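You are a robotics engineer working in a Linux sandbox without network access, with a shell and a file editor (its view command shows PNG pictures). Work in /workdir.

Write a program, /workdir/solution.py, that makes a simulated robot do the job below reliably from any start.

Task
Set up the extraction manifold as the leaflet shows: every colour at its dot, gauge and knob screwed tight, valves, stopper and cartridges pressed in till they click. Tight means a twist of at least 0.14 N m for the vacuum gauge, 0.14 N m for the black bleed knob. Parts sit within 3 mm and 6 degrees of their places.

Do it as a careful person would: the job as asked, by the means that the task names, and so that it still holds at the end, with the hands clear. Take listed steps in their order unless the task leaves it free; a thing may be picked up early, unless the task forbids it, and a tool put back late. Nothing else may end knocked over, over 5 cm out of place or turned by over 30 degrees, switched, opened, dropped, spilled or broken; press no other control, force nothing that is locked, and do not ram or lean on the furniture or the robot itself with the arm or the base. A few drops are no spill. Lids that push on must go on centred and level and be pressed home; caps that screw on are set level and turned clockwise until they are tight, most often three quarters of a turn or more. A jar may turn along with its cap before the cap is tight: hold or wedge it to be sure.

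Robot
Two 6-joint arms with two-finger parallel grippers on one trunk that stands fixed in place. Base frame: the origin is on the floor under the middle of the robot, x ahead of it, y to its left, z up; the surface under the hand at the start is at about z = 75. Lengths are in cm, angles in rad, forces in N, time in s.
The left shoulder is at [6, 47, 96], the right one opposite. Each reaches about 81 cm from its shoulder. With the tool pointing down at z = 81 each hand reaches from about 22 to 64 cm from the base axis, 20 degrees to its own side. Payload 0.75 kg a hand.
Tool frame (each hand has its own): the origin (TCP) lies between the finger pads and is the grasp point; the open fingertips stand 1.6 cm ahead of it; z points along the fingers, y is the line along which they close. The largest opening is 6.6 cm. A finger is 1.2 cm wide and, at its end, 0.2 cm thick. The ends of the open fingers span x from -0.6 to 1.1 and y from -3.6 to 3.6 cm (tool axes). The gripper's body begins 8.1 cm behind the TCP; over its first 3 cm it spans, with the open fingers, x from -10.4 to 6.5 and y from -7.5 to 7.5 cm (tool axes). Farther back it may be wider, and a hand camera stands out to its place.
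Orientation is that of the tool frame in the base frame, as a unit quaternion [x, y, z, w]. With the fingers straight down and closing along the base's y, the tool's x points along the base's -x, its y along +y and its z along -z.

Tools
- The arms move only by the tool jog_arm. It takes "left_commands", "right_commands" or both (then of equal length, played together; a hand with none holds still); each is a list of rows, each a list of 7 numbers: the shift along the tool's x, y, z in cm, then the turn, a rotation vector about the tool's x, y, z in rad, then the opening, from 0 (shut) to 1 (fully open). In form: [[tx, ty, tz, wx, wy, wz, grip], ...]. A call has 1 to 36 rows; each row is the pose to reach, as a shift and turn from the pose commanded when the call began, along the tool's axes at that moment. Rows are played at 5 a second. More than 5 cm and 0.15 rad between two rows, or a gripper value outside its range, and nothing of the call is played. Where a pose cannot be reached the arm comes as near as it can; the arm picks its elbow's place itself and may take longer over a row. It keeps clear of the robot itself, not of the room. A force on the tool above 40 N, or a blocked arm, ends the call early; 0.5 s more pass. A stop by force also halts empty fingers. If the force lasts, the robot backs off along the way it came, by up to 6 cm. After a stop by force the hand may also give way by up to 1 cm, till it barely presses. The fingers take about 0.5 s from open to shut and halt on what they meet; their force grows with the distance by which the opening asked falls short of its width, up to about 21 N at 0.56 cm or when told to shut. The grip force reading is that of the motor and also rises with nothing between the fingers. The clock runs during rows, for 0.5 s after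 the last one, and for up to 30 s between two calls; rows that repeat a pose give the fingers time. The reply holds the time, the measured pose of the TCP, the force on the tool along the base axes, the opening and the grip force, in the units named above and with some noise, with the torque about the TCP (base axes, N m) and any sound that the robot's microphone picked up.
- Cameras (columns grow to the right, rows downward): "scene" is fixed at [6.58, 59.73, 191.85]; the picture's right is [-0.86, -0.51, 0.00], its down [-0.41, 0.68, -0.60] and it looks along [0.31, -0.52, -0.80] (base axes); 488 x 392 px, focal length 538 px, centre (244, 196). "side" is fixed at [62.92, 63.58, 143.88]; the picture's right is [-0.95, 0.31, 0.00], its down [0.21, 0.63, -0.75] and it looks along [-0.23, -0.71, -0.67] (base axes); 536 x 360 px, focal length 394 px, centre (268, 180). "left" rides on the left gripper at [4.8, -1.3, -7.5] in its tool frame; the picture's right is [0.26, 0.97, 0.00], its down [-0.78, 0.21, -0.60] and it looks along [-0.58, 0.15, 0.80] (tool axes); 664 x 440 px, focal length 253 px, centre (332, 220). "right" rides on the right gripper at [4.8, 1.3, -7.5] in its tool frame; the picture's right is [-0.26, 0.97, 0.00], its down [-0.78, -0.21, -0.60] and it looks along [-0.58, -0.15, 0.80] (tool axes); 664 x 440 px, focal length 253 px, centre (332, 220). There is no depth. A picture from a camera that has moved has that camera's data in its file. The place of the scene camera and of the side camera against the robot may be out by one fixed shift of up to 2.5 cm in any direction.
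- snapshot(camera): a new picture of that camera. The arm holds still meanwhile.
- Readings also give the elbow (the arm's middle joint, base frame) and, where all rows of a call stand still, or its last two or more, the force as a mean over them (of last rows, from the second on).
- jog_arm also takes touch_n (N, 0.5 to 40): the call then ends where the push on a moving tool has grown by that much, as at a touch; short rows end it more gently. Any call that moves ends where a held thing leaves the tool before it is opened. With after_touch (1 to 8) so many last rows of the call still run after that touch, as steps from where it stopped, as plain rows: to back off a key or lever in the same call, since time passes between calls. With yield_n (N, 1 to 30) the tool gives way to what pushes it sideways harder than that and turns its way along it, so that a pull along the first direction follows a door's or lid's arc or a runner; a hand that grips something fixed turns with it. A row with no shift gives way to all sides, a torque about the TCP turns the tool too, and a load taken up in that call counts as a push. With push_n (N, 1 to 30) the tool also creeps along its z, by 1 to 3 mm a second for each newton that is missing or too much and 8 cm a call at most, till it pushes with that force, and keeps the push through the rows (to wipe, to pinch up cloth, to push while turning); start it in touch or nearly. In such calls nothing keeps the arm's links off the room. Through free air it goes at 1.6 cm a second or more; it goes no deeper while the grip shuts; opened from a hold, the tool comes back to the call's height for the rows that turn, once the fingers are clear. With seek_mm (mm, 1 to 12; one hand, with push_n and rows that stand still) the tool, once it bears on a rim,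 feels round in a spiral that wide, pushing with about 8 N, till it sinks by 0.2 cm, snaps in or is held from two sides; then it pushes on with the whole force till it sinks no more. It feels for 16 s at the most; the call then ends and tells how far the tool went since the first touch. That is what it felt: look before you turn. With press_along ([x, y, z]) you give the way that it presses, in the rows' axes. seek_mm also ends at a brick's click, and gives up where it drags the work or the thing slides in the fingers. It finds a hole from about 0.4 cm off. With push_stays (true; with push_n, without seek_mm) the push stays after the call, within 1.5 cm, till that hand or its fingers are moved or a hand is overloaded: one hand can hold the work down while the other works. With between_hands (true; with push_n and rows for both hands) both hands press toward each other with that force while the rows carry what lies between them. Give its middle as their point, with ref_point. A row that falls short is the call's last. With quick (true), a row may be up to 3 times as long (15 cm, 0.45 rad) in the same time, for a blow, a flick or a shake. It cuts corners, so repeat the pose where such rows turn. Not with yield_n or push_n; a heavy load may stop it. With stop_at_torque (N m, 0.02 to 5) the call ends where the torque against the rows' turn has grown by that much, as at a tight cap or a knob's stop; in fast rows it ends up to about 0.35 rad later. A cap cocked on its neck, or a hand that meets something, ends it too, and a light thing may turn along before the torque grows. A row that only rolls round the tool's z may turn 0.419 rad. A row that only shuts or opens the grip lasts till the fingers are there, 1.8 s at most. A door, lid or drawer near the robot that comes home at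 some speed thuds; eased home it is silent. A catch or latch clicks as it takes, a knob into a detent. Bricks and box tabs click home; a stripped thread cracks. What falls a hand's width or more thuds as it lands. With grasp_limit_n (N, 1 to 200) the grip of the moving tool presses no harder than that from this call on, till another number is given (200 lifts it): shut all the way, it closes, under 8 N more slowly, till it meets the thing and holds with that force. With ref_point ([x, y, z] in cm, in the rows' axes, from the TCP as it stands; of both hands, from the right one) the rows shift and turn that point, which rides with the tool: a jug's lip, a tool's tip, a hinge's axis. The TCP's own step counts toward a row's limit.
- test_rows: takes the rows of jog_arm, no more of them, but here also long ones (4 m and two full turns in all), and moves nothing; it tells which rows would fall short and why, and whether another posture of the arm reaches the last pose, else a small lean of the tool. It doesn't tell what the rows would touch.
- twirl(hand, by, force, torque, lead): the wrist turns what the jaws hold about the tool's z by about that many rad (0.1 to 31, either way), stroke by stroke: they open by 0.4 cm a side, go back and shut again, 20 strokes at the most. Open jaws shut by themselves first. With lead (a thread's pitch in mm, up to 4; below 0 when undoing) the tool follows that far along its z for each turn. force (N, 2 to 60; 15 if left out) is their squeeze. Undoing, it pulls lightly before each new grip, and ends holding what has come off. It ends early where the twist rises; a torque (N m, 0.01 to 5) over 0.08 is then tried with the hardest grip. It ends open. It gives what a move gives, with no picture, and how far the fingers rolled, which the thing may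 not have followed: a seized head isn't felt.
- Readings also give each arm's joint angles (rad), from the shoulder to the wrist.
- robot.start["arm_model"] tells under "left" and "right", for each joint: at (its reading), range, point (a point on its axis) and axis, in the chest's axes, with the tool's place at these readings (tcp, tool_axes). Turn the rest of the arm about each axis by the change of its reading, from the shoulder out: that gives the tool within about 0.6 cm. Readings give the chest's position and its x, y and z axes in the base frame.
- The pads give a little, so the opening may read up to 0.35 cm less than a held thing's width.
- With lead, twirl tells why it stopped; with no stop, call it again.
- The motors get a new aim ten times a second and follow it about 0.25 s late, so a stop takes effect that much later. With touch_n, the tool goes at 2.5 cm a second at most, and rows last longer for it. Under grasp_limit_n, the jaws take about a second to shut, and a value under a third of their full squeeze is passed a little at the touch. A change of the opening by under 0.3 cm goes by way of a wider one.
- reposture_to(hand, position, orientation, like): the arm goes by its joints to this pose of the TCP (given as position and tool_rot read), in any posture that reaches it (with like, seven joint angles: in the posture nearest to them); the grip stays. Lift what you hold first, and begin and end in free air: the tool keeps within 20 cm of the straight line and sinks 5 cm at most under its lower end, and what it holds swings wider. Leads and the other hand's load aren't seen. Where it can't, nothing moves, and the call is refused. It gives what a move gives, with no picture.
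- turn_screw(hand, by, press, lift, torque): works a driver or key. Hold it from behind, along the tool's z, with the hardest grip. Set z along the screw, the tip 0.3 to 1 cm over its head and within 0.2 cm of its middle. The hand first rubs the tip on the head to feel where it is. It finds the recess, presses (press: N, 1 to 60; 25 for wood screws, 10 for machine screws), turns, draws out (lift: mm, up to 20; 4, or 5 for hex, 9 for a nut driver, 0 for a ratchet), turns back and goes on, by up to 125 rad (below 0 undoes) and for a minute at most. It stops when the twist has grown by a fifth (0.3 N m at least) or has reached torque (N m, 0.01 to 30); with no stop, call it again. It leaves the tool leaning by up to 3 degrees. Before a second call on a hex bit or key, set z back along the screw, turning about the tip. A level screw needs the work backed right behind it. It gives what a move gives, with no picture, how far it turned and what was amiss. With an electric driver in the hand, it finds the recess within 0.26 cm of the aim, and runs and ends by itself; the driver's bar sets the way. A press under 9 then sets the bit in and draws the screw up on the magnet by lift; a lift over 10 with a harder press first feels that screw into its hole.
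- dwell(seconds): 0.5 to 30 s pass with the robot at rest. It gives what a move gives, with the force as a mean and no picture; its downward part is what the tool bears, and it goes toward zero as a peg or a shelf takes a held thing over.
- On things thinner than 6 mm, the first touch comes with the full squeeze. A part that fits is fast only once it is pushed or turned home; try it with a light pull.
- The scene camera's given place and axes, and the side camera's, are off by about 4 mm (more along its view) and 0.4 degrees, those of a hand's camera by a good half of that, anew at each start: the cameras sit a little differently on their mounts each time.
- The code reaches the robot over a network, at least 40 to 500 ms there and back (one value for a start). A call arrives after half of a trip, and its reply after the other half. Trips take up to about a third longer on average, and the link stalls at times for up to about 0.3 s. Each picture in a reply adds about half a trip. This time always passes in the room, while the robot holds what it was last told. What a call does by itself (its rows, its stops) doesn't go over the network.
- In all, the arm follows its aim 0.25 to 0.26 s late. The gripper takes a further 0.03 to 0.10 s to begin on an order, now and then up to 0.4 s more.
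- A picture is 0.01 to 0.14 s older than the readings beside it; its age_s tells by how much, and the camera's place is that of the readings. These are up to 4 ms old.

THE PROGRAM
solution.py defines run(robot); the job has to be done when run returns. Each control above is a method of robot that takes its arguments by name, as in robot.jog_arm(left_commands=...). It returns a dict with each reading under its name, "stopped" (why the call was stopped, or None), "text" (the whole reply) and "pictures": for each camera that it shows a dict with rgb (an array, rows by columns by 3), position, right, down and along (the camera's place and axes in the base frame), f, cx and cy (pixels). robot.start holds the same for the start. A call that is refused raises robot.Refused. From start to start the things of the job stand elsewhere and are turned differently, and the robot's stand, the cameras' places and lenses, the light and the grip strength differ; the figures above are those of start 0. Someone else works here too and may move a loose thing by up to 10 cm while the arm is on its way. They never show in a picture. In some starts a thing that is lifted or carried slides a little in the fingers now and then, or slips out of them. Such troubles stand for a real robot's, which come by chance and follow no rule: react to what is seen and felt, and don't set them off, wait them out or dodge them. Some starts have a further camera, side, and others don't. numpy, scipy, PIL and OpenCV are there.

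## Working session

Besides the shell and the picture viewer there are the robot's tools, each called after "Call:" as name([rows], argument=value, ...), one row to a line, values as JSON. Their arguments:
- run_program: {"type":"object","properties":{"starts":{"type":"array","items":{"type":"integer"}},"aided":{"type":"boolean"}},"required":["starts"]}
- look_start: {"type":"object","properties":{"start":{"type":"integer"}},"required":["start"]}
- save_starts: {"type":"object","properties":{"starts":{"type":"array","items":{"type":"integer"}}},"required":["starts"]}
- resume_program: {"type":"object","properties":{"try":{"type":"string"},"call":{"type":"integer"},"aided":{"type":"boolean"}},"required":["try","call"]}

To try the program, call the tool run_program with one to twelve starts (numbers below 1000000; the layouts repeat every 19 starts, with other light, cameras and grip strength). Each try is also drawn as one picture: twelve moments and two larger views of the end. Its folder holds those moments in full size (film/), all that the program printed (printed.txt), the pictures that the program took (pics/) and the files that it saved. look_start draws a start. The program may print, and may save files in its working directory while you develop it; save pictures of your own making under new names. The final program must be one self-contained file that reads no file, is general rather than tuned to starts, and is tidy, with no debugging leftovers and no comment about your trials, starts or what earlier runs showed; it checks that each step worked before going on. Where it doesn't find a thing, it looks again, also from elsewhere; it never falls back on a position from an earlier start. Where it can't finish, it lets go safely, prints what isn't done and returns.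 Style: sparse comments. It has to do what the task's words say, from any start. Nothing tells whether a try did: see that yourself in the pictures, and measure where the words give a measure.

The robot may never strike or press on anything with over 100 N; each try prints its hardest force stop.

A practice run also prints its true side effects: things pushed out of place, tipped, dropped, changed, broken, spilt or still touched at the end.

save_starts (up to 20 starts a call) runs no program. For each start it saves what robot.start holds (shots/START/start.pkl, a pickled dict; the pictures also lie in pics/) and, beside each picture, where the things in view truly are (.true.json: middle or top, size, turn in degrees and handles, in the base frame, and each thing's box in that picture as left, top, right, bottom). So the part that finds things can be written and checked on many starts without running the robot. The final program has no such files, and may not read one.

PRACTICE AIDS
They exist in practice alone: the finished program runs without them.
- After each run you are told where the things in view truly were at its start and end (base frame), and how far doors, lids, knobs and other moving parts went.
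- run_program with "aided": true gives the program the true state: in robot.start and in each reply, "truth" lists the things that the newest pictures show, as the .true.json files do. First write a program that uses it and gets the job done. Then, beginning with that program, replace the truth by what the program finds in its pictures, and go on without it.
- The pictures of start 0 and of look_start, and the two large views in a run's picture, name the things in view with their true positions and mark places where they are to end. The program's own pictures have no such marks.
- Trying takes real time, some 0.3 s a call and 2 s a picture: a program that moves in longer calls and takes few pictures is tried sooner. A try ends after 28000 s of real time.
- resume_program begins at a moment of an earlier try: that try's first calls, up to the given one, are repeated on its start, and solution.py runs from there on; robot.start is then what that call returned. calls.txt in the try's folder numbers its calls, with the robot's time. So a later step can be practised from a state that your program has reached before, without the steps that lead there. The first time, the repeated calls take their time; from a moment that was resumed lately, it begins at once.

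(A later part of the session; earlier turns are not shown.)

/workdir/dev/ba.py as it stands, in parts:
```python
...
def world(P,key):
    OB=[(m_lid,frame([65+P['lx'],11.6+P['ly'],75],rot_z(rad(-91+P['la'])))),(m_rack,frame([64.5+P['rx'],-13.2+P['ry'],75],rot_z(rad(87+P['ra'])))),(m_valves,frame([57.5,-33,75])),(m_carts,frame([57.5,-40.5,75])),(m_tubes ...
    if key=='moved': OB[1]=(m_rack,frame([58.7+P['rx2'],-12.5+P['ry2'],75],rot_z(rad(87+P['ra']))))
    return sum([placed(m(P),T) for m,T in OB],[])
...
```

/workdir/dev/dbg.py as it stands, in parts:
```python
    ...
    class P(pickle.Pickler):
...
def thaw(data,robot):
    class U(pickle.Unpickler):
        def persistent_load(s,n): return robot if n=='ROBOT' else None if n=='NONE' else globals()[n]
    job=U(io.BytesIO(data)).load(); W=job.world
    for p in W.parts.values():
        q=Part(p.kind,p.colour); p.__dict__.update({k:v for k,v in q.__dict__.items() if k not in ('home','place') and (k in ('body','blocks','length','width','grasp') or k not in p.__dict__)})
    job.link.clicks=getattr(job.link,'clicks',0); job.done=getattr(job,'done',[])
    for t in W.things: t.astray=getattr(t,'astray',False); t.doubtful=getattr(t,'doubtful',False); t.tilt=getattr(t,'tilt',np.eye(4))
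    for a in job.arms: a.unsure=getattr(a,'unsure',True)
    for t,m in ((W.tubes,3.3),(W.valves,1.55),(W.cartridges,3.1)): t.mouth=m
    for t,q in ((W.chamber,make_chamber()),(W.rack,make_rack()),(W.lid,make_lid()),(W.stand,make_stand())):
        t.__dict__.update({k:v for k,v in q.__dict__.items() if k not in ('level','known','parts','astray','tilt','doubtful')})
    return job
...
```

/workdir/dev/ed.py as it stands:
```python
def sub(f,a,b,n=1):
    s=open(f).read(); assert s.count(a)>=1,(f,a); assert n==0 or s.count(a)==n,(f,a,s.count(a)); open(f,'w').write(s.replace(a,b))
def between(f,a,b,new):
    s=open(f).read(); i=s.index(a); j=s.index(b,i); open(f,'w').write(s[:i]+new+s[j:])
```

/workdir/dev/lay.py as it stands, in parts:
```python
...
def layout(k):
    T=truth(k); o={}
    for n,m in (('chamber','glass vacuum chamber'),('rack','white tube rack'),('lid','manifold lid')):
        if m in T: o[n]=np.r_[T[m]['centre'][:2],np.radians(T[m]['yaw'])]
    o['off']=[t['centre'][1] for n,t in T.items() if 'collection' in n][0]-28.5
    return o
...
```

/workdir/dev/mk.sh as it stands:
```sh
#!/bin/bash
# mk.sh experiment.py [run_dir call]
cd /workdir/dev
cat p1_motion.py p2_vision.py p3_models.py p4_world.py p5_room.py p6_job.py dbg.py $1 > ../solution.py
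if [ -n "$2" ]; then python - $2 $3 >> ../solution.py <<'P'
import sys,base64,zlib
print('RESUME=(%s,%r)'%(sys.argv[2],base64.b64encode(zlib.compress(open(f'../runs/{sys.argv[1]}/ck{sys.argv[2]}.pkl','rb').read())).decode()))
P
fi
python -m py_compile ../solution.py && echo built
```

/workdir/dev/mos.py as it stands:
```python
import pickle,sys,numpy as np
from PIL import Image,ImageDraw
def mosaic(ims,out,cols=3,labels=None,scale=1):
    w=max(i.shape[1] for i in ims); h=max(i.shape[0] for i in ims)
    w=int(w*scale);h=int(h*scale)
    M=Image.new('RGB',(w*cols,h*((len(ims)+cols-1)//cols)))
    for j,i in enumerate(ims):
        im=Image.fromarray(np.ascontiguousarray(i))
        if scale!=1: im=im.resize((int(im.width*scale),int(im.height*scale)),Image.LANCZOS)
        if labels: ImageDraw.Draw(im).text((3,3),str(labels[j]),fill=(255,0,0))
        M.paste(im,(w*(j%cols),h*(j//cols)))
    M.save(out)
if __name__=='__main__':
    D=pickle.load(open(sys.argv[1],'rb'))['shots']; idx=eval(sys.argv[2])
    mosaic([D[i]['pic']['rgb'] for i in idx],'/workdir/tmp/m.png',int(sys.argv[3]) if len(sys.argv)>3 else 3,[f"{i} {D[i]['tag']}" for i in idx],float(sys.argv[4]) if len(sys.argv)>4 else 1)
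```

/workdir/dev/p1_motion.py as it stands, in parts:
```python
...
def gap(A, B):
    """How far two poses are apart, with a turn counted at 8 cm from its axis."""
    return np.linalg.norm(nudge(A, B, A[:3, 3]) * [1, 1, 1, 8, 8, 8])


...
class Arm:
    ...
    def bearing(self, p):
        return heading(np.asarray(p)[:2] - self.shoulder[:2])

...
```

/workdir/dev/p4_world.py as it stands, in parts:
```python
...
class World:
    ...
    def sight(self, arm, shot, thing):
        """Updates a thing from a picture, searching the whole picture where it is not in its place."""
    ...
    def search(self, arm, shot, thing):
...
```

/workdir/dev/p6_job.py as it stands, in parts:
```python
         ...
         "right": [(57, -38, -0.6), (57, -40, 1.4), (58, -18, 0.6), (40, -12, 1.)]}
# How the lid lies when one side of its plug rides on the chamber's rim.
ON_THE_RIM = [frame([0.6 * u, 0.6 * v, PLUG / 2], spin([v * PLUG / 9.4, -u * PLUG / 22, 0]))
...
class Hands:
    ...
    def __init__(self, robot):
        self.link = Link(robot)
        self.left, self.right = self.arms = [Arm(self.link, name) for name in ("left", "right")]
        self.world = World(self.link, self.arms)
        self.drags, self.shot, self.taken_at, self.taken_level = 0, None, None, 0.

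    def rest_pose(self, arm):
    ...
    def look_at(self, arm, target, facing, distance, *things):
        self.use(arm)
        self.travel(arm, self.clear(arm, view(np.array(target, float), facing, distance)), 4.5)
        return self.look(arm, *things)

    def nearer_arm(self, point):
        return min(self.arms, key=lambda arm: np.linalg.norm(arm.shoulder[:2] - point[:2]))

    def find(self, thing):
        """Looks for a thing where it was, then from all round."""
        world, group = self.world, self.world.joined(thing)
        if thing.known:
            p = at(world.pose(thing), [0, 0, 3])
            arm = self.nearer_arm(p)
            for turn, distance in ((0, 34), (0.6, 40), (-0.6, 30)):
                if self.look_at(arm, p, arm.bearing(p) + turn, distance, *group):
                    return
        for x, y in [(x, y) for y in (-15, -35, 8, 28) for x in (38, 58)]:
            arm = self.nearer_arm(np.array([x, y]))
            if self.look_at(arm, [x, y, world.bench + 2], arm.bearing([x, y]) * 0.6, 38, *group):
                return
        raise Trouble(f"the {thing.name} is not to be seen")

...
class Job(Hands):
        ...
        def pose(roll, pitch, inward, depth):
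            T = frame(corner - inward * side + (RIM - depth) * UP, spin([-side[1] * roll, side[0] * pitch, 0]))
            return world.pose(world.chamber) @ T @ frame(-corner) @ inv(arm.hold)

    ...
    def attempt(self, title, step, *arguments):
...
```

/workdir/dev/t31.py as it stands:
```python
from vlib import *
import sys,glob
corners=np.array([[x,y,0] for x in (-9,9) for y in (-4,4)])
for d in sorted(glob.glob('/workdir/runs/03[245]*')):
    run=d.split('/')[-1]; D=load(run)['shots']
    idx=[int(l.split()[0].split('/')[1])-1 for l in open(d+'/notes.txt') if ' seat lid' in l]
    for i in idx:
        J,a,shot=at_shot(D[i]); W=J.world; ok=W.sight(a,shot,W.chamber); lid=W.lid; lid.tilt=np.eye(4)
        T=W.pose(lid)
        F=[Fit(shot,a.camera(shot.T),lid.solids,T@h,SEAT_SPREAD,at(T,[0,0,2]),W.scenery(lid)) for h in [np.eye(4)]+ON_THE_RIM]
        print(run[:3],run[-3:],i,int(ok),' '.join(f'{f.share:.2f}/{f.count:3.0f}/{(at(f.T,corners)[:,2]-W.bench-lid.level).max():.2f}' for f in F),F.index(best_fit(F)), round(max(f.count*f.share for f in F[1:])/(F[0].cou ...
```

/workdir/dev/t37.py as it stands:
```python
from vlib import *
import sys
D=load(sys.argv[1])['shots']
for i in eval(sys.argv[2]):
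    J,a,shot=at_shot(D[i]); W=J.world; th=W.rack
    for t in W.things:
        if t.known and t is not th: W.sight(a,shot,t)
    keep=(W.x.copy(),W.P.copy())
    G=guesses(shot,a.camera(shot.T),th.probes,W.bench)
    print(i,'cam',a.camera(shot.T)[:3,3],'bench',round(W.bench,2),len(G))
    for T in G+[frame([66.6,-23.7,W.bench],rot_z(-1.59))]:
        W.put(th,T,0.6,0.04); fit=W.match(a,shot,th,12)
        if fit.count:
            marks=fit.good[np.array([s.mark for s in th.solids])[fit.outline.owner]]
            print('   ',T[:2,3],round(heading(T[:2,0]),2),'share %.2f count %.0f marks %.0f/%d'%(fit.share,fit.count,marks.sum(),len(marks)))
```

```bash
cd /workdir/dev; python - <<'E'
from ed import *
f='p6_job.py'
sub(f,'''        for x, y in [(x, y) for y in (-15, -35, 8, 28) for x in (38, 58)]:
            arm = self.nearer_arm(np.array([x, y]))
            if self.look_at(arm, [x, y, world.bench + 2], arm.bearing([x, y]) * 0.6, 38, *group):
                return
''','''        turn, distance = SEARCH_VIEWS[self.searches % len(SEARCH_VIEWS)]
        self.searches += 1
        for x, y in [(x, y) for y in (-15, -35, 8, 28) for x in (40, 63)]:
            arm = self.nearer_arm(np.array([x, y]))
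            if self.look_at(arm, [x, y, world.bench + 2], arm.bearing([x, y]) * 0.6 + turn, distance, *group):
                return
''')
sub(f,'''# How the lid lies''','''SEARCH_VIEWS = [(0., 31), (0.7, 37), (-0.7, 27)]
# How the lid lies''')
sub(f,'''        self.drags, self.shot, self.taken_at, self.taken_level = 0, None, None, 0.
''','''        self.drags, self.searches, self.shot, self.taken_at, self.taken_level = 0, 0, None, None, 0.
''')
sub('dbg.py',"job.done=getattr(job,'done',[])","job.done=getattr(job,'done',[]); job.searches=getattr(job,'searches',0)")
E
cat > e13.py <<'E'


@guarded
def run(J):
    J.attempt('survey',J.survey)
    W=J.world
    for v,(turn,distance) in enumerate(SEARCH_VIEWS):
        res={t.name:'' for t in W.things if t.loose}
        for x, y in [(x, y) for y in (-15, -35, 8, 28) for x in (40, 63)]:
            arm = J.nearer_arm(np.array([x, y]))
            J.look_at(arm, [x, y, W.bench + 2], arm.bearing([x, y]) * 0.6 + turn, distance)
            for t in W.things:
                if not t.loose: continue
                keep=(W.x.copy(),W.P.copy()); T=W.pose(t); t.known=False
                ok=W.sight(arm,J.shot,t)
                res[t.name]+=('+' if gap(T,W.pose(t))<2.5 else 'W') if ok else '.'
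                W.x,W.P=keep; t.known=True
                for a in J.arms: a.errors=W.x[W.index[a]]
        print(v,res)
E
./mk.sh e13.py; python - <<'E'
import sys; sys.path.insert(0,'/workdir/dev')
from lay import layout
import numpy as np
np.set_printoptions(precision=1,suppress=True)
for k in range(19):
    o=layout(k); print(k,o['off'],o['chamber'],o.get('rack'),o.get('lid'))
E
```

```text
built
0 0.0 [37.6 -6.   1. ] [ 64.5 -13.2   1.5] [65.  11.6 -1.6]
1 0.0 [ 40.4 -10.5   2.1] [ 63.6 -17.9  -1.3] [64.2  8.8 -1.6]
2 -10.0 [ 41.7 -18.2  -1.9] [ 66.6 -23.7  -1.6] [63.   1.2 -1.7]
3 0.0 [33.2 -2.9 -0.9] [ 60.3 -18.1  -1.7] [64.4  9.4 -1.6]
4 0.0 [ 45.9 -11.    1.9] [ 66.4 -15.2  -1.6] [64.4  9.1 -1.6]
5 -10.0 [ 42.  -15.3   1.1] [ 63.4 -28.7  -1.4] [63.5 -0.7 -1.6]
6 0.0 [ 35.1 -14.7   0.1] [ 60.6 -15.5  -1.8] [47.3  4.6  3.1]
7 -10.0 [ 42.3 -11.9  -1.7] [ 60.3 -27.7   0.9] [64.2  2.  -1.6]
8 0.0 [ 39.3 -13.7   1. ] [ 63.5 -15.4  -1.6] [63.1 12.  -1.5]
9 0.0 [44.5 -9.2 -1.6] [ 58.5 -14.9  -1.6] [63.8 13.7 -1.5]
10 -10.0 [38.2 -8.6  0.5] [ 42.7 -31.1  -2.9] [64.3  2.8 -1.5]
11 0.0 [34.2 -9.6 -1.4] [ 56.  -14.6  -1.2] [64.8 12.8 -1.6]
12 0.0 [43.1 -8.8 -2.3] [ 65.6 -14.9  -1.5] [65.  11.  -1.6]
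13 0.0 [ 31.7 -22.2  -1.6] [ 54.9 -14.   -1.6] [64.3 12.4 -1.7]
14 0.0 [44.2 -5.1  1.7] [ 61.8 -16.8   1.8] [63.3  9.7 -1.6]
15 -5.0 [40.8 -8.2 -1.5] [ 56.8 -23.9  -1.6] [64.8  5.6 -1.6]
16 0.0 [47.  -6.7 -1.6] [ 65.8 -18.1  -1.3] [64.   8.  -1.7]
17 -10.0 [ 42.  -13.   -1.7] [ 58.4 -26.7   1.3] [62.8  2.5 -1.6]
18 0.0 [41.  -8.3  1.4] [ 61.4 -14.    1.6] [64.  13.5 -1.6]
```

Call:
run_program(starts=[154,156,145,149,157,143])

```text
start 154: the program ran to its end; ended at 189 s after 91 calls; force stops 0; side effects: none; picture: runs/041_start154/film.png
truly, at the start (base frame, cm): glass vacuum chamber middle [41.8, -18.2, 80.5], turned -111.0 degrees; white tube rack middle [66.6, -23.7, 79.3], turned -91.0 degrees; manifold lid middle [63.0, 1.3, 76.7], turned -94.0 degrees; red banded collection tube middle [60.8, 18.5, 79.8], turned -90.0 degrees; yellow banded collection tube middle [49.4, 18.5, 79.8], turned -90.0 degrees; green banded collection tube middle [64.6, 18.5, 79.8], turned -90.0 degrees; blue banded collection tube middle [53.2, 18.5, 79.8], turned -90.0 degrees; purple banded collection tube middle [57.0, 18.5, 79.8], turned -90.0 degrees; red flow valve middle [51.8, -43.0, 77.4], turned -90.0 degrees; red banded sorbent cartridge middle [65.1, -50.5, 78.8], turned -90.0 degrees; yellow flow valve middle [63.2, -43.0, 77.4], turned -90.0 degrees; yellow banded sorbent cartridge middle [57.5, -50.5, 78.8], turned -90.0 degrees; green flow valve middle [48.0, -43.0, 77.4], turned -90.0 degrees; green banded sorbent cartridge middle [53.7, -50.5, 78.8], turned -90.0 degrees; blue flow valve middle [67.0, -43.0, 77.4], turned -90.0 degrees; blue banded sorbent cartridge middle [61.3, -50.5, 78.8], turned -90.0 degrees
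truly, at the end (base frame, cm): glass vacuum chamber middle [41.8, -18.2, 80.5], turned -111.0 degrees; white tube rack middle [66.6, -23.7, 79.3], turned -91.0 degrees; manifold lid middle [63.0, 1.3, 76.7], turned -94.0 degrees; red banded collection tube middle [60.8, 18.5, 79.8], turned -90.0 degrees; yellow banded collection tube middle [49.4, 18.5, 79.8], turned -90.0 degrees; green banded collection tube middle [64.6, 18.5, 79.8], turned -90.0 degrees; blue banded collection tube middle [53.2, 18.5, 79.8], turned -90.0 degrees; purple banded collection tube middle [57.0, 18.5, 79.8], turned -90.0 degrees; red flow valve middle [51.8, -43.0, 77.4], turned -90.0 degrees; red banded sorbent cartridge middle [65.1, -50.5, 78.8], turned -90.0 degrees; yellow flow valve middle [63.2, -43.0, 77.4], turned -90.0 degrees; yellow banded sorbent cartridge middle [57.5, -50.5, 78.8], turned -90.0 degrees; green flow valve middle [48.0, -43.0, 77.4], turned -90.0 degrees; green banded sorbent cartridge middle [53.7, -50.5, 78.8], turned -90.0 degrees; blue flow valve middle [67.0, -43.0, 77.4], turned -90.0 degrees; blue banded sorbent cartridge middle [61.3, -50.5, 78.8], turned -90.0 degrees
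0 {'lid': '....++.+', 'rack': '........', 'chamber': '+.......'}
1 {'lid': '....+++.', 'rack': '........', 'chamber': '++++....'}
2 {'lid': '....++..', 'rack': '...+....', 'chamber': '....+...'}

start 156: the program ran to its end; ended at 194 s after 91 calls; force stops 0; side effects: none; picture: runs/041_start156/film.png
truly, at the start (base frame, cm): glass vacuum chamber middle [45.9, -11.0, 80.5], turned 107.0 degrees; white tube rack middle [66.4, -15.2, 79.3], turned -89.0 degrees; manifold lid middle [64.4, 9.1, 76.7], turned -94.0 degrees; red banded collection tube middle [60.8, 28.5, 79.8], turned -90.0 degrees; yellow banded collection tube middle [49.4, 28.5, 79.8], turned -90.0 degrees; green banded collection tube middle [64.6, 28.5, 79.8], turned -90.0 degrees; blue banded collection tube middle [53.2, 28.5, 79.8], turned -90.0 degrees; purple banded collection tube middle [57.0, 28.5, 79.8], turned -90.0 degrees; red flow valve middle [51.8, -33.0, 77.4], turned -90.0 degrees; red banded sorbent cartridge middle [65.1, -40.5, 78.8], turned -90.0 degrees; yellow flow valve middle [63.2, -33.0, 77.4], turned -90.0 degrees; yellow banded sorbent cartridge middle [57.5, -40.5, 78.8], turned -90.0 degrees; green flow valve middle [48.0, -33.0, 77.4], turned -90.0 degrees; green banded sorbent cartridge middle [53.7, -40.5, 78.8], turned -90.0 degrees; blue flow valve middle [67.0, -33.0, 77.4], turned -90.0 degrees; blue banded sorbent cartridge middle [61.3, -40.5, 78.8], turned -90.0 degrees
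truly, at the end (base frame, cm): glass vacuum chamber middle [45.9, -11.0, 80.5], turned 107.0 degrees; white tube rack middle [66.4, -15.2, 79.3], turned -89.0 degrees; manifold lid middle [64.4, 9.1, 76.7], turned -94.0 degrees; red banded collection tube middle [60.8, 28.5, 79.8], turned -90.0 degrees; yellow banded collection tube middle [49.4, 28.5, 79.8], turned -90.0 degrees; green banded collection tube middle [64.6, 28.5, 79.8], turned -90.0 degrees; blue banded collection tube middle [53.2, 28.5, 79.8], turned -90.0 degrees; purple banded collection tube middle [57.0, 28.5, 79.8], turned -90.0 degrees; red flow valve middle [51.8, -33.0, 77.4], turned -90.0 degrees; red banded sorbent cartridge middle [65.1, -40.5, 78.8], turned -90.0 degrees; yellow flow valve middle [63.2, -33.0, 77.4], turned -90.0 degrees; yellow banded sorbent cartridge middle [57.5, -40.5, 78.8], turned -90.0 degrees; green flow valve middle [48.0, -33.0, 77.4], turned -90.0 degrees; green banded sorbent cartridge middle [53.7, -40.5, 78.8], turned -90.0 degrees; blue flow valve middle [67.0, -33.0, 77.4], turned -90.0 degrees; blue banded sorbent cartridge middle [61.3, -40.5, 78.8], turned -90.0 degrees
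0 {'lid': '.+..++++', 'rack': '.+......', 'chamber': '++......'}
1 {'lid': '....++.+', 'rack': '.+...+..', 'chamber': '+.+.+...'}
2 {'lid': '.....++.', 'rack': '.+......', 'chamber': '+.......'}

start 145: the program ran to its end; ended at 211 s after 91 calls; force stops 0; side effects: none; picture: runs/041_start145/film.png
truly, at the start (base frame, cm): glass vacuum chamber middle [43.1, -8.8, 80.5], turned -130.0 degrees; white tube rack middle [65.6, -14.9, 79.3], turned -86.0 degrees; manifold lid middle [65.0, 11.0, 76.7], turned -90.0 degrees; red banded collection tube middle [60.8, 28.5, 79.8], turned -90.0 degrees; yellow banded collection tube middle [49.4, 28.5, 79.8], turned -90.0 degrees; green banded collection tube middle [64.6, 28.5, 79.8], turned -90.0 degrees; blue banded collection tube middle [53.2, 28.5, 79.8], turned -90.0 degrees; purple banded collection tube middle [57.0, 28.5, 79.8], turned -90.0 degrees; red flow valve middle [51.8, -33.0, 77.4], turned -90.0 degrees; red banded sorbent cartridge middle [65.1, -40.5, 78.8], turned -90.0 degrees; yellow flow valve middle [63.2, -33.0, 77.4], turned -90.0 degrees; yellow banded sorbent cartridge middle [57.5, -40.5, 78.8], turned -90.0 degrees; green flow valve middle [48.0, -33.0, 77.4], turned -90.0 degrees; green banded sorbent cartridge middle [53.7, -40.5, 78.8], turned -90.0 degrees; blue flow valve middle [67.0, -33.0, 77.4], turned -90.0 degrees; blue banded sorbent cartridge middle [61.3, -40.5, 78.8], turned -90.0 degrees
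truly, at the end (base frame, cm): glass vacuum chamber middle [43.1, -8.8, 80.5], turned -130.0 degrees; white tube rack middle [65.6, -14.9, 79.3], turned -86.0 degrees; manifold lid middle [65.0, 11.0, 76.7], turned -90.0 degrees; red banded collection tube middle [60.8, 28.5, 79.8], turned -90.0 degrees; yellow banded collection tube middle [49.4, 28.5, 79.8], turned -90.0 degrees; green banded collection tube middle [64.6, 28.5, 79.8], turned -90.0 degrees; blue banded collection tube middle [53.2, 28.5, 79.8], turned -90.0 degrees; purple banded collection tube middle [57.0, 28.5, 79.8], turned -90.0 degrees; red flow valve middle [51.8, -33.0, 77.4], turned -90.0 degrees; red banded sorbent cartridge middle [65.1, -40.5, 78.8], turned -90.0 degrees; yellow flow valve middle [63.2, -33.0, 77.4], turned -90.0 degrees; yellow banded sorbent cartridge middle [57.5, -40.5, 78.8], turned -90.0 degrees; green flow valve middle [48.0, -33.0, 77.4], turned -90.0 degrees; green banded sorbent cartridge middle [53.7, -40.5, 78.8], turned -90.0 degrees; blue flow valve middle [67.0, -33.0, 77.4], turned -90.0 degrees; blue banded sorbent cartridge middle [61.3, -40.5, 78.8], turned -90.0 degrees
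0 {'lid': '.+..++++', 'rack': '.+.+....', 'chamber': '..+.+...'}
1 {'lid': '....++.+', 'rack': '.+...+..', 'chamber': '+...+...'}
2 {'lid': '.....++.', 'rack': '.+...+..', 'chamber': '....+...'}

start 149: the program ran to its end; ended at 216 s after 92 calls; force stops 0; side effects: none; picture: runs/041_start149/film.png
truly, at the start (base frame, cm): glass vacuum chamber middle [47.0, -6.7, 80.5], turned -92.0 degrees; white tube rack middle [65.8, -18.1, 79.3], turned -76.0 degrees; manifold lid middle [64.0, 8.0, 76.7], turned -96.0 degrees; red banded collection tube middle [60.8, 28.5, 79.8], turned -90.0 degrees; yellow banded collection tube middle [49.4, 28.5, 79.8], turned -90.0 degrees; green banded collection tube middle [64.6, 28.5, 79.8], turned -90.0 degrees; blue banded collection tube middle [53.2, 28.5, 79.8], turned -90.0 degrees; purple banded collection tube middle [57.0, 28.5, 79.8], turned -90.0 degrees; red flow valve middle [51.8, -33.0, 77.4], turned -90.0 degrees; red banded sorbent cartridge middle [65.1, -40.5, 78.8], turned -90.0 degrees; yellow flow valve middle [63.2, -33.0, 77.4], turned -90.0 degrees; yellow banded sorbent cartridge middle [57.5, -40.5, 78.8], turned -90.0 degrees; green flow valve middle [48.0, -33.0, 77.4], turned -90.0 degrees; green banded sorbent cartridge middle [53.7, -40.5, 78.8], turned -90.0 degrees; blue flow valve middle [67.0, -33.0, 77.4], turned -90.0 degrees; blue banded sorbent cartridge middle [61.3, -40.5, 78.8], turned -90.0 degrees
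truly, at the end (base frame, cm): glass vacuum chamber middle [47.0, -6.7, 80.5], turned -92.0 degrees; white tube rack middle [65.8, -18.1, 79.3], turned -76.0 degrees; manifold lid middle [64.0, 8.0, 76.7], turned -96.0 degrees; red banded collection tube middle [60.8, 28.5, 79.8], turned -90.0 degrees; yellow banded collection tube middle [49.4, 28.5, 79.8], turned -90.0 degrees; green banded collection tube middle [64.6, 28.5, 79.8], turned -90.0 degrees; blue banded collection tube middle [53.2, 28.5, 79.8], turned -90.0 degrees; purple banded collection tube middle [57.0, 28.5, 79.8], turned -90.0 degrees; red flow valve middle [51.8, -33.0, 77.4], turned -90.0 degrees; red banded sorbent cartridge middle [65.1, -40.5, 78.8], turned -90.0 degrees; yellow flow valve middle [63.2, -33.0, 77.4], turned -90.0 degrees; yellow banded sorbent cartridge middle [57.5, -40.5, 78.8], turned -90.0 degrees; green flow valve middle [48.0, -33.0, 77.4], turned -90.0 degrees; green banded sorbent cartridge middle [53.7, -40.5, 78.8], turned -90.0 degrees; blue flow valve middle [67.0, -33.0, 77.4], turned -90.0 degrees; blue banded sorbent cartridge middle [61.3, -40.5, 78.8], turned -90.0 degrees
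0 {'lid': '.+..++++', 'rack': '.+......', 'chamber': '+.......'}
1 {'lid': '....++.+', 'rack': '.+...+..', 'chamber': '++..+...'}
2 {'lid': '.....++.', 'rack': '.+......', 'chamber': '+....+..'}

start 157: the program ran to its end; ended at 236 s after 92 calls; force stops 0; side effects: none; picture: runs/041_start157/film.png
truly, at the start (base frame, cm): glass vacuum chamber middle [42.0, -15.3, 80.5], turned 62.0 degrees; white tube rack middle [63.4, -28.7, 79.3], turned -83.0 degrees; manifold lid middle [63.5, -0.6, 76.7], turned -90.0 degrees; red banded collection tube middle [60.8, 18.5, 79.8], turned -90.0 degrees; yellow banded collection tube middle [49.4, 18.5, 79.8], turned -90.0 degrees; green banded collection tube middle [64.6, 18.5, 79.8], turned -90.0 degrees; blue banded collection tube middle [53.2, 18.5, 79.8], turned -90.0 degrees; purple banded collection tube middle [57.0, 18.5, 79.8], turned -90.0 degrees; red flow valve middle [51.8, -43.0, 77.4], turned -90.0 degrees; red banded sorbent cartridge middle [65.1, -50.5, 78.8], turned -90.0 degrees; yellow flow valve middle [63.2, -43.0, 77.4], turned -90.0 degrees; yellow banded sorbent cartridge middle [57.5, -50.5, 78.8], turned -90.0 degrees; green flow valve middle [48.0, -43.0, 77.4], turned -90.0 degrees; green banded sorbent cartridge middle [53.7, -50.5, 78.8], turned -90.0 degrees; blue flow valve middle [67.0, -43.0, 77.4], turned -90.0 degrees; blue banded sorbent cartridge middle [61.3, -50.5, 78.8], turned -90.0 degrees
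truly, at the end (base frame, cm): glass vacuum chamber middle [42.0, -15.3, 80.5], turned 62.0 degrees; white tube rack middle [63.4, -28.7, 79.3], turned -83.0 degrees; manifold lid middle [63.5, -0.6, 76.7], turned -90.0 degrees; red banded collection tube middle [60.8, 18.5, 79.8], turned -90.0 degrees; yellow banded collection tube middle [49.4, 18.5, 79.8], turned -90.0 degrees; green banded collection tube middle [64.6, 18.5, 79.8], turned -90.0 degrees; blue banded collection tube middle [53.2, 18.5, 79.8], turned -90.0 degrees; purple banded collection tube middle [57.0, 18.5, 79.8], turned -90.0 degrees; red flow valve middle [51.8, -43.0, 77.4], turned -90.0 degrees; red banded sorbent cartridge middle [65.1, -50.5, 78.8], turned -90.0 degrees; yellow flow valve middle [63.2, -43.0, 77.4], turned -90.0 degrees; yellow banded sorbent cartridge middle [57.5, -50.5, 78.8], turned -90.0 degrees; green flow valve middle [48.0, -43.0, 77.4], turned -90.0 degrees; green banded sorbent cartridge middle [53.7, -50.5, 78.8], turned -90.0 degrees; blue flow valve middle [67.0, -43.0, 77.4], turned -90.0 degrees; blue banded sorbent cartridge middle [61.3, -50.5, 78.8], turned -90.0 degrees
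0 {'lid': '.+.+++.+', 'rack': '.+.+....', 'chamber': '+.+.....'}
1 {'lid': '....++..', 'rack': '.+.+....', 'chamber': '........'}
2 {'lid': '.+..++..', 'rack': '...+....', 'chamber': '+.+.+...'}

start 143: the program ran to its end; ended at 197 s after 91 calls; force stops 0; side effects: none; picture: runs/041_start143/film.png
truly, at the start (base frame, cm): glass vacuum chamber middle [38.2, -8.6, 80.5], turned 29.0 degrees; white tube rack middle [42.7, -31.2, 79.3], turned -168.0 degrees; manifold lid middle [64.3, 2.7, 76.7], turned -86.0 degrees; red banded collection tube middle [60.8, 18.5, 79.8], turned -90.0 degrees; yellow banded collection tube middle [49.4, 18.5, 79.8], turned -90.0 degrees; green banded collection tube middle [64.6, 18.5, 79.8], turned -90.0 degrees; blue banded collection tube middle [53.2, 18.5, 79.8], turned -90.0 degrees; purple banded collection tube middle [57.0, 18.5, 79.8], turned -90.0 degrees; red flow valve middle [51.8, -43.0, 77.4], turned -90.0 degrees; red banded sorbent cartridge middle [65.1, -50.5, 78.8], turned -90.0 degrees; yellow flow valve middle [63.2, -43.0, 77.4], turned -90.0 degrees; yellow banded sorbent cartridge middle [57.5, -50.5, 78.8], turned -90.0 degrees; green flow valve middle [48.0, -43.0, 77.4], turned -90.0 degrees; green banded sorbent cartridge middle [53.7, -50.5, 78.8], turned -90.0 degrees; blue flow valve middle [67.0, -43.0, 77.4], turned -90.0 degrees; blue banded sorbent cartridge middle [61.3, -50.5, 78.8], turned -90.0 degrees
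truly, at the end (base frame, cm): glass vacuum chamber middle [38.2, -8.6, 80.5], turned 29.0 degrees; white tube rack middle [42.7, -31.2, 79.3], turned -168.0 degrees; manifold lid middle [64.3, 2.7, 76.7], turned -86.0 degrees; red banded collection tube middle [60.8, 18.5, 79.8], turned -90.0 degrees; yellow banded collection tube middle [49.4, 18.5, 79.8], turned -90.0 degrees; green banded collection tube middle [64.6, 18.5, 79.8], turned -90.0 degrees; blue banded collection tube middle [53.2, 18.5, 79.8], turned -90.0 degrees; purple banded collection tube middle [57.0, 18.5, 79.8], turned -90.0 degrees; red flow valve middle [51.8, -43.0, 77.4], turned -90.0 degrees; red banded sorbent cartridge middle [65.1, -50.5, 78.8], turned -90.0 degrees; yellow flow valve middle [63.2, -43.0, 77.4], turned -90.0 degrees; yellow banded sorbent cartridge middle [57.5, -50.5, 78.8], turned -90.0 degrees; green flow valve middle [48.0, -43.0, 77.4], turned -90.0 degrees; green banded sorbent cartridge middle [53.7, -50.5, 78.8], turned -90.0 degrees; blue flow valve middle [67.0, -43.0, 77.4], turned -90.0 degrees; blue banded sorbent cartridge middle [61.3, -50.5, 78.8], turned -90.0 degrees
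0 {'lid': '++..++.+', 'rack': '+.+.....', 'chamber': '....+...'}
1 {'lid': '+...+++.', 'rack': '+.+.....', 'chamber': '+...+...'}
2 {'lid': '.....+..', 'rack': '+.+.....', 'chamber': '....+...'}
```

```bash
cd /workdir/dev; for d in ../runs/041_*; do echo $d; cat $d/printed.txt; done; python t31.py > /workdir/tmp/t31.txt; sed 's/03\[245\]\*/038_start1[45][0-35-9]/' t31.py > t38.py; python t38.py >> /workdir/tmp/t31.txt; awk '$NF>0.95 || $(NF-1)>0' /workdir/tmp/t31.txt; wc -l /workdir/tmp/t31.txt
```

```text
../runs/041_start143
0 {'lid': '++..++.+', 'rack': '+.+.....', 'chamber': '....+...'}
1 {'lid': '+...+++.', 'rack': '+.+.....', 'chamber': '+...+...'}
2 {'lid': '.....+..', 'rack': '+.+.....', 'chamber': '....+...'}
../runs/041_start145
0 {'lid': '.+..++++', 'rack': '.+.+....', 'chamber': '..+.+...'}
1 {'lid': '....++.+', 'rack': '.+...+..', 'chamber': '+...+...'}
2 {'lid': '.....++.', 'rack': '.+...+..', 'chamber': '....+...'}
../runs/041_start149
0 {'lid': '.+..++++', 'rack': '.+......', 'chamber': '+.......'}
1 {'lid': '....++.+', 'rack': '.+...+..', 'chamber': '++..+...'}
2 {'lid': '.....++.', 'rack': '.+......', 'chamber': '+....+..'}
../runs/041_start154
0 {'lid': '....++.+', 'rack': '........', 'chamber': '+.......'}
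1 {'lid': '....+++.', 'rack': '........', 'chamber': '++++....'}
2 {'lid': '....++..', 'rack': '...+....', 'chamber': '....+...'}
../runs/041_start156
0 {'lid': '.+..++++', 'rack': '.+......', 'chamber': '++......'}
1 {'lid': '....++.+', 'rack': '.+...+..', 'chamber': '+.+.+...'}
2 {'lid': '.....++.', 'rack': '.+......', 'chamber': '+.......'}
../runs/041_start157
0 {'lid': '.+.+++.+', 'rack': '.+.+....', 'chamber': '+.+.....'}
1 {'lid': '....++..', 'rack': '.+.+....', 'chamber': '........'}
2 {'lid': '.+..++..', 'rack': '...+....', 'chamber': '+.+.+...'}
032 132 0 0 0.65/140/0.39 0.61/132/0.38 0.68/144/0.53 0.41/ 86/0.66 0.39/ 88/0.68 2 1.08
032 132 1 0 0.61/134/0.35 0.58/128/0.36 0.63/141/0.54 0.45/100/0.49 0.49/107/0.68 2 1.09
032 132 2 0 0.71/218/0.40 0.69/214/0.39 0.70/217/0.57 0.68/207/0.55 0.37/113/0.58 0 0.99
034 132 0 0 0.65/141/0.40 0.64/138/0.39 0.69/148/0.52 0.43/ 93/0.67 0.40/ 92/0.68 2 1.11
034 132 1 0 0.60/135/0.34 0.56/124/0.34 0.66/146/0.57 0.43/ 97/0.52 0.35/ 75/0.68 2 1.2
034 132 2 0 0.70/212/0.41 0.68/207/0.40 0.69/211/0.55 0.68/209/0.56 0.67/206/0.41 0 0.98
035 137 120 0 0.94/ 93/0.10 0.94/ 92/0.24 0.92/ 92/0.56 0.76/ 75/0.65 0.84/ 81/0.48 0 0.98
035 137 188 0 0.86/186/0.03 0.86/185/0.04 0.87/188/0.08 0.51/119/0.43 0.63/138/0.20 2 1.03
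035 138 124 0 0.70/ 68/0.13 0.69/ 66/0.42 0.71/ 69/0.65 0.61/ 60/0.66 0.60/ 59/0.57 2 1.02
035 138 125 1 0.65/ 64/0.13 0.63/ 62/0.55 0.74/ 75/0.65 0.49/ 47/0.76 0.53/ 53/0.59 2 1.33
035 139 187 0 0.78/165/0.11 0.73/155/0.18 0.76/161/0.20 0.66/141/0.28 0.45/ 98/0.46 0 0.96
035 140 106 0 0.93/ 90/0.12 0.92/ 91/0.59 0.86/ 84/0.30 0.81/ 79/0.67 0.77/ 73/0.53 0 0.99
035 140 176 0 0.77/153/0.15 0.76/153/0.19 0.80/159/0.27 0.75/148/0.31 0.42/ 90/0.55 2 1.08
035 141 110 0 0.97/ 93/0.09 0.94/ 91/0.20 0.94/ 91/0.51 0.70/ 74/0.66 0.84/ 81/0.46 0 0.96
035 141 180 0 0.94/211/0.03 0.92/213/0.07 0.91/205/0.08 0.81/186/0.12 0.88/205/0.09 0 0.99
035 142 188 0 0.88/175/0.17 0.87/174/0.24 0.84/168/0.18 0.53/112/0.52 0.81/164/0.26 0 0.98
035 143 185 0 0.92/198/0.08 0.92/199/0.13 0.88/190/0.14 0.80/177/0.19 0.54/120/0.39 1 1.01
035 144 111 0 0.94/ 86/0.14 0.94/ 86/0.58 0.85/ 79/0.31 0.81/ 77/0.66 0.82/ 74/0.48 0 0.99
035 144 179 0 0.89/203/0.08 0.90/204/0.13 0.88/201/0.10 0.55/121/0.45 0.49/122/0.41 1 1.01
035 145 182 0 0.88/209/0.12 0.91/212/0.13 0.86/204/0.18 0.54/122/0.54 0.55/132/0.36 1 1.04
035 146 176 0 0.81/170/0.12 0.80/166/0.20 0.80/169/0.21 0.73/154/0.27 0.47/100/0.44 0 0.98
035 147 180 0 0.82/197/0.08 0.81/196/0.09 0.82/200/0.14 0.80/191/0.13 0.55/130/0.39 2 1.02
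035 148 109 0 0.84/ 71/0.16 0.82/ 70/0.63 0.75/ 64/0.45 0.71/ 62/0.66 0.80/ 67/0.55 0 0.96
038 149 179 0 0.93/182/0.04 0.93/182/0.09 0.93/182/0.07 0.57/121/0.43 0.56/113/0.51 0 1.0
038 150 112 0 0.95/ 91/0.11 0.92/ 90/0.55 0.88/ 85/0.27 0.82/ 80/0.66 0.78/ 75/0.52 0 0.96
038 150 180 0 0.94/188/0.04 0.94/190/0.08 0.95/192/0.06 0.90/179/0.11 0.58/135/0.35 2 1.03
038 151 177 0 0.65/141/0.17 0.65/140/0.27 0.61/133/0.26 0.41/ 88/0.52 0.54/115/0.31 0 1.0
038 152 116 0 0.93/ 91/0.11 0.89/ 87/0.28 0.94/ 93/0.58 0.75/ 72/0.67 0.82/ 79/0.52 2 1.03
038 152 117 1 0.83/ 89/0.12 0.77/ 82/0.38 0.88/ 94/0.62 0.64/ 69/0.74 0.63/ 66/0.49 2 1.12
038 152 120 0 0.93/ 88/0.10 0.88/ 83/0.30 0.93/ 89/0.60 0.79/ 74/0.66 0.76/ 72/0.55 2 1.01
038 152 121 1 0.82/ 88/0.11 0.76/ 80/0.40 0.87/ 93/0.62 0.65/ 70/0.75 0.63/ 67/0.48 2 1.13
038 152 122 0 0.88/103/0.11 0.83/ 96/0.31 0.87/102/0.56 0.84/ 93/0.63 0.83/ 97/0.51 0 0.98
038 152 124 0 0.94/ 89/0.06 0.88/ 84/0.26 0.94/ 90/0.58 0.77/ 73/0.63 0.80/ 75/0.55 2 1.01
038 152 125 1 0.82/ 87/0.13 0.78/ 83/0.39 0.89/ 96/0.62 0.61/ 66/0.77 0.65/ 70/0.52 2 1.19
038 152 126 0 0.88/103/0.11 0.83/ 98/0.28 0.87/102/0.55 0.80/ 90/0.64 0.83/ 97/0.50 0 0.97
038 152 128 0 0.95/ 92/0.09 0.91/ 87/0.27 0.95/ 92/0.59 0.79/ 75/0.64 0.81/ 78/0.54 0 0.99
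038 152 200 0 0.81/168/0.09 0.82/171/0.14 0.80/167/0.12 0.54/118/0.28 0.49/105/0.41 1 1.03
038 153 112 0 0.90/ 86/0.08 0.84/ 81/0.32 0.91/ 88/0.58 0.77/ 73/0.67 0.74/ 72/0.54 2 1.03
038 153 113 1 0.81/ 82/0.13 0.74/ 74/0.49 0.87/ 89/0.64 0.55/ 54/0.78 0.60/ 60/0.52 2 1.17
038 153 114 0 0.91/ 88/0.06 0.83/ 80/0.29 0.91/ 89/0.61 0.81/ 76/0.61 0.78/ 82/0.55 2 1.01
038 153 184 0 0.89/213/0.11 0.88/211/0.14 0.89/217/0.16 0.86/209/0.16 0.57/128/0.42 2 1.03
038 156 184 0 0.80/170/0.07 0.78/169/0.18 0.76/161/0.14 0.45/ 95/0.46 0.66/137/0.19 0 0.97
038 157 190 0 0.76/180/0.12 0.76/180/0.15 0.73/172/0.19 0.70/165/0.21 0.46/116/0.41 1 1.0
038 158 115 0 0.97/ 88/0.21 0.97/ 87/0.56 0.97/ 87/0.31 0.78/ 73/0.74 0.91/ 79/0.49 0 0.99
038 158 183 0 0.87/197/-0.00 0.88/199/0.05 0.90/205/0.03 0.86/191/0.09 0.81/182/0.03 2 1.07
038 159 108 0 0.95/ 92/0.13 0.94/ 92/0.54 0.95/ 92/0.26 0.75/ 73/0.67 0.85/ 81/0.49 2 1.0
038 159 176 0 0.80/158/0.06 0.83/164/0.16 0.77/152/0.26 0.80/156/0.18 0.48/ 98/0.67 1 1.08
67 /workdir/tmp/t31.txt
```

```bash
cd /workdir/dev; python - <<'E'
import re,glob,numpy as np
v=[(float(l.split()[4].split('/')[2]) if l.split()[4].count('/')==2 else float(l.split()[5].split('/')[1]),l[:30]) for l in open('/workdir/tmp/t31.txt') if ' 132 ' not in l[:9]]
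print(sorted(v)[-6:])
for kind in ('rack','lid'):
    out=[]
    for f in glob.glob('../runs/0[23]*/notes.txt'):
        for l in open(f):
            m=re.search(r'seat %s (\S+) (\d+) \[(.*?)\]'%kind,l)
            if m and float(m[1])>0.55 and '154' not in f and 'start132' not in f: out.append((max(map(float,m[3].split())),f[8:20]))
    out.sort(); print(kind,len(out),np.percentile([o[0] for o in out],[50,90,97]),out[-22:])
E
python t37.py 041_start154 "[17,19,25,27,33,35]"; python mos.py ../runs/041_start154/data.pkl "[17,19,25,27,33,35]" 3 1
```

```text
[(0.15, '035 145 114 0 0.92/ 73/0.15 0.'), (0.15, '038 149 110 0 0.92/ 88/0.15 0.'), (0.16, '035 148 109 0 0.84/ 71/0.16 0.'), (0.17, '035 142 188 0 0.88/175/0.17 0.'), (0.17, '038 151 177 0 0.65/141/0.17 0.'), (0.21, '038 158 115 0 0.97/ 88/0.21 0.')]
rack 63 [0.22   0.41   0.5114] [(0.29, '028_start126'), (0.29, '029_start135'), (0.31, '029_start130'), (0.32, '025_start113'), (0.33, '025_start108'), (0.34, '029_start129'), (0.35, '027_start106'), (0.36, '028_start125'), (0.37, '027_start123'), (0.38, '025_start106'), (0.38, '025_start110'), (0.39, '029_start136'), (0.4, '027_start107'), (0.4, '027_start118'), (0.41, '027_start120'), (0.41, '028_start127'), (0.43, '025_start105'), (0.45, '025_start117'), (0.46, '027_start111'), (0.51, '025_start108'), (0.52, '029_start136'), (0.53, '028_start127')]
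lid 112 [0.15   0.552  0.6334] [(0.22, '027_start121'), (0.22, '028_start116'), (0.23, '027_start123'), (0.24, '025_start105'), (0.24, '028_start124'), (0.24, '029_start129'), (0.24, '029_start130'), (0.26, '038_start159'), (0.27, '035_start140'), (0.3, '027_start111'), (0.58, '038_start152'), (0.58, '038_start152'), (0.58, '038_start153'), (0.6, '038_start152'), (0.61, '038_start153'), (0.62, '038_start152'), (0.62, '038_start152'), (0.62, '038_start152'), (0.64, '038_start153'), (0.65, '035_start138'), (0.65, '035_start138'), (1.35, '028_start125')]
17 cam [ 46.98 -19.06 103.07] bench 74.96 2
    [ 66.8 -23.6] -1.57 share 0.50 count 72 marks 36/48
    [59.2 -2. ] -1.73 share 0.13 count 20 marks 4/54
    [ 66.6 -23.7] -1.59 share 0.52 count 74 marks 37/48
19 cam [ 46.34 -35.98 103.28] bench 74.96 1
    [ 66.8 -23.6] -1.57 share 0.46 count 32 marks 14/21
    [ 66.6 -23.7] -1.59 share 0.46 count 31 marks 14/21
25 cam [ 51.12 -31.16 109.3 ] bench 74.98 1
    [ 66.8 -23.6] -1.57 share 0.59 count 78 marks 38/48
    [ 66.6 -23.7] -1.59 share 0.57 count 76 marks 37/48
27 cam [ 48.91 -48.6  108.46] bench 74.95 0
    [ 66.6 -23.7] -1.59 share 0.62 count 71 marks 40/44
33 cam [ 48.46  -9.92 100.01] bench 74.96 1
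    [ 66.8 -24. ] -1.57 share 0.62 count 84 marks 35/44
    [ 66.6 -23.7] -1.59 share 0.65 count 89 marks 34/44
35 cam [ 51.55 -26.18  99.5 ] bench 74.96 1
    [ 66.8 -23.6] -1.57 share 0.63 count 90 marks 39/42
    [ 66.6 -23.7] -1.59 share 0.63 count 89 marks 37/42
```

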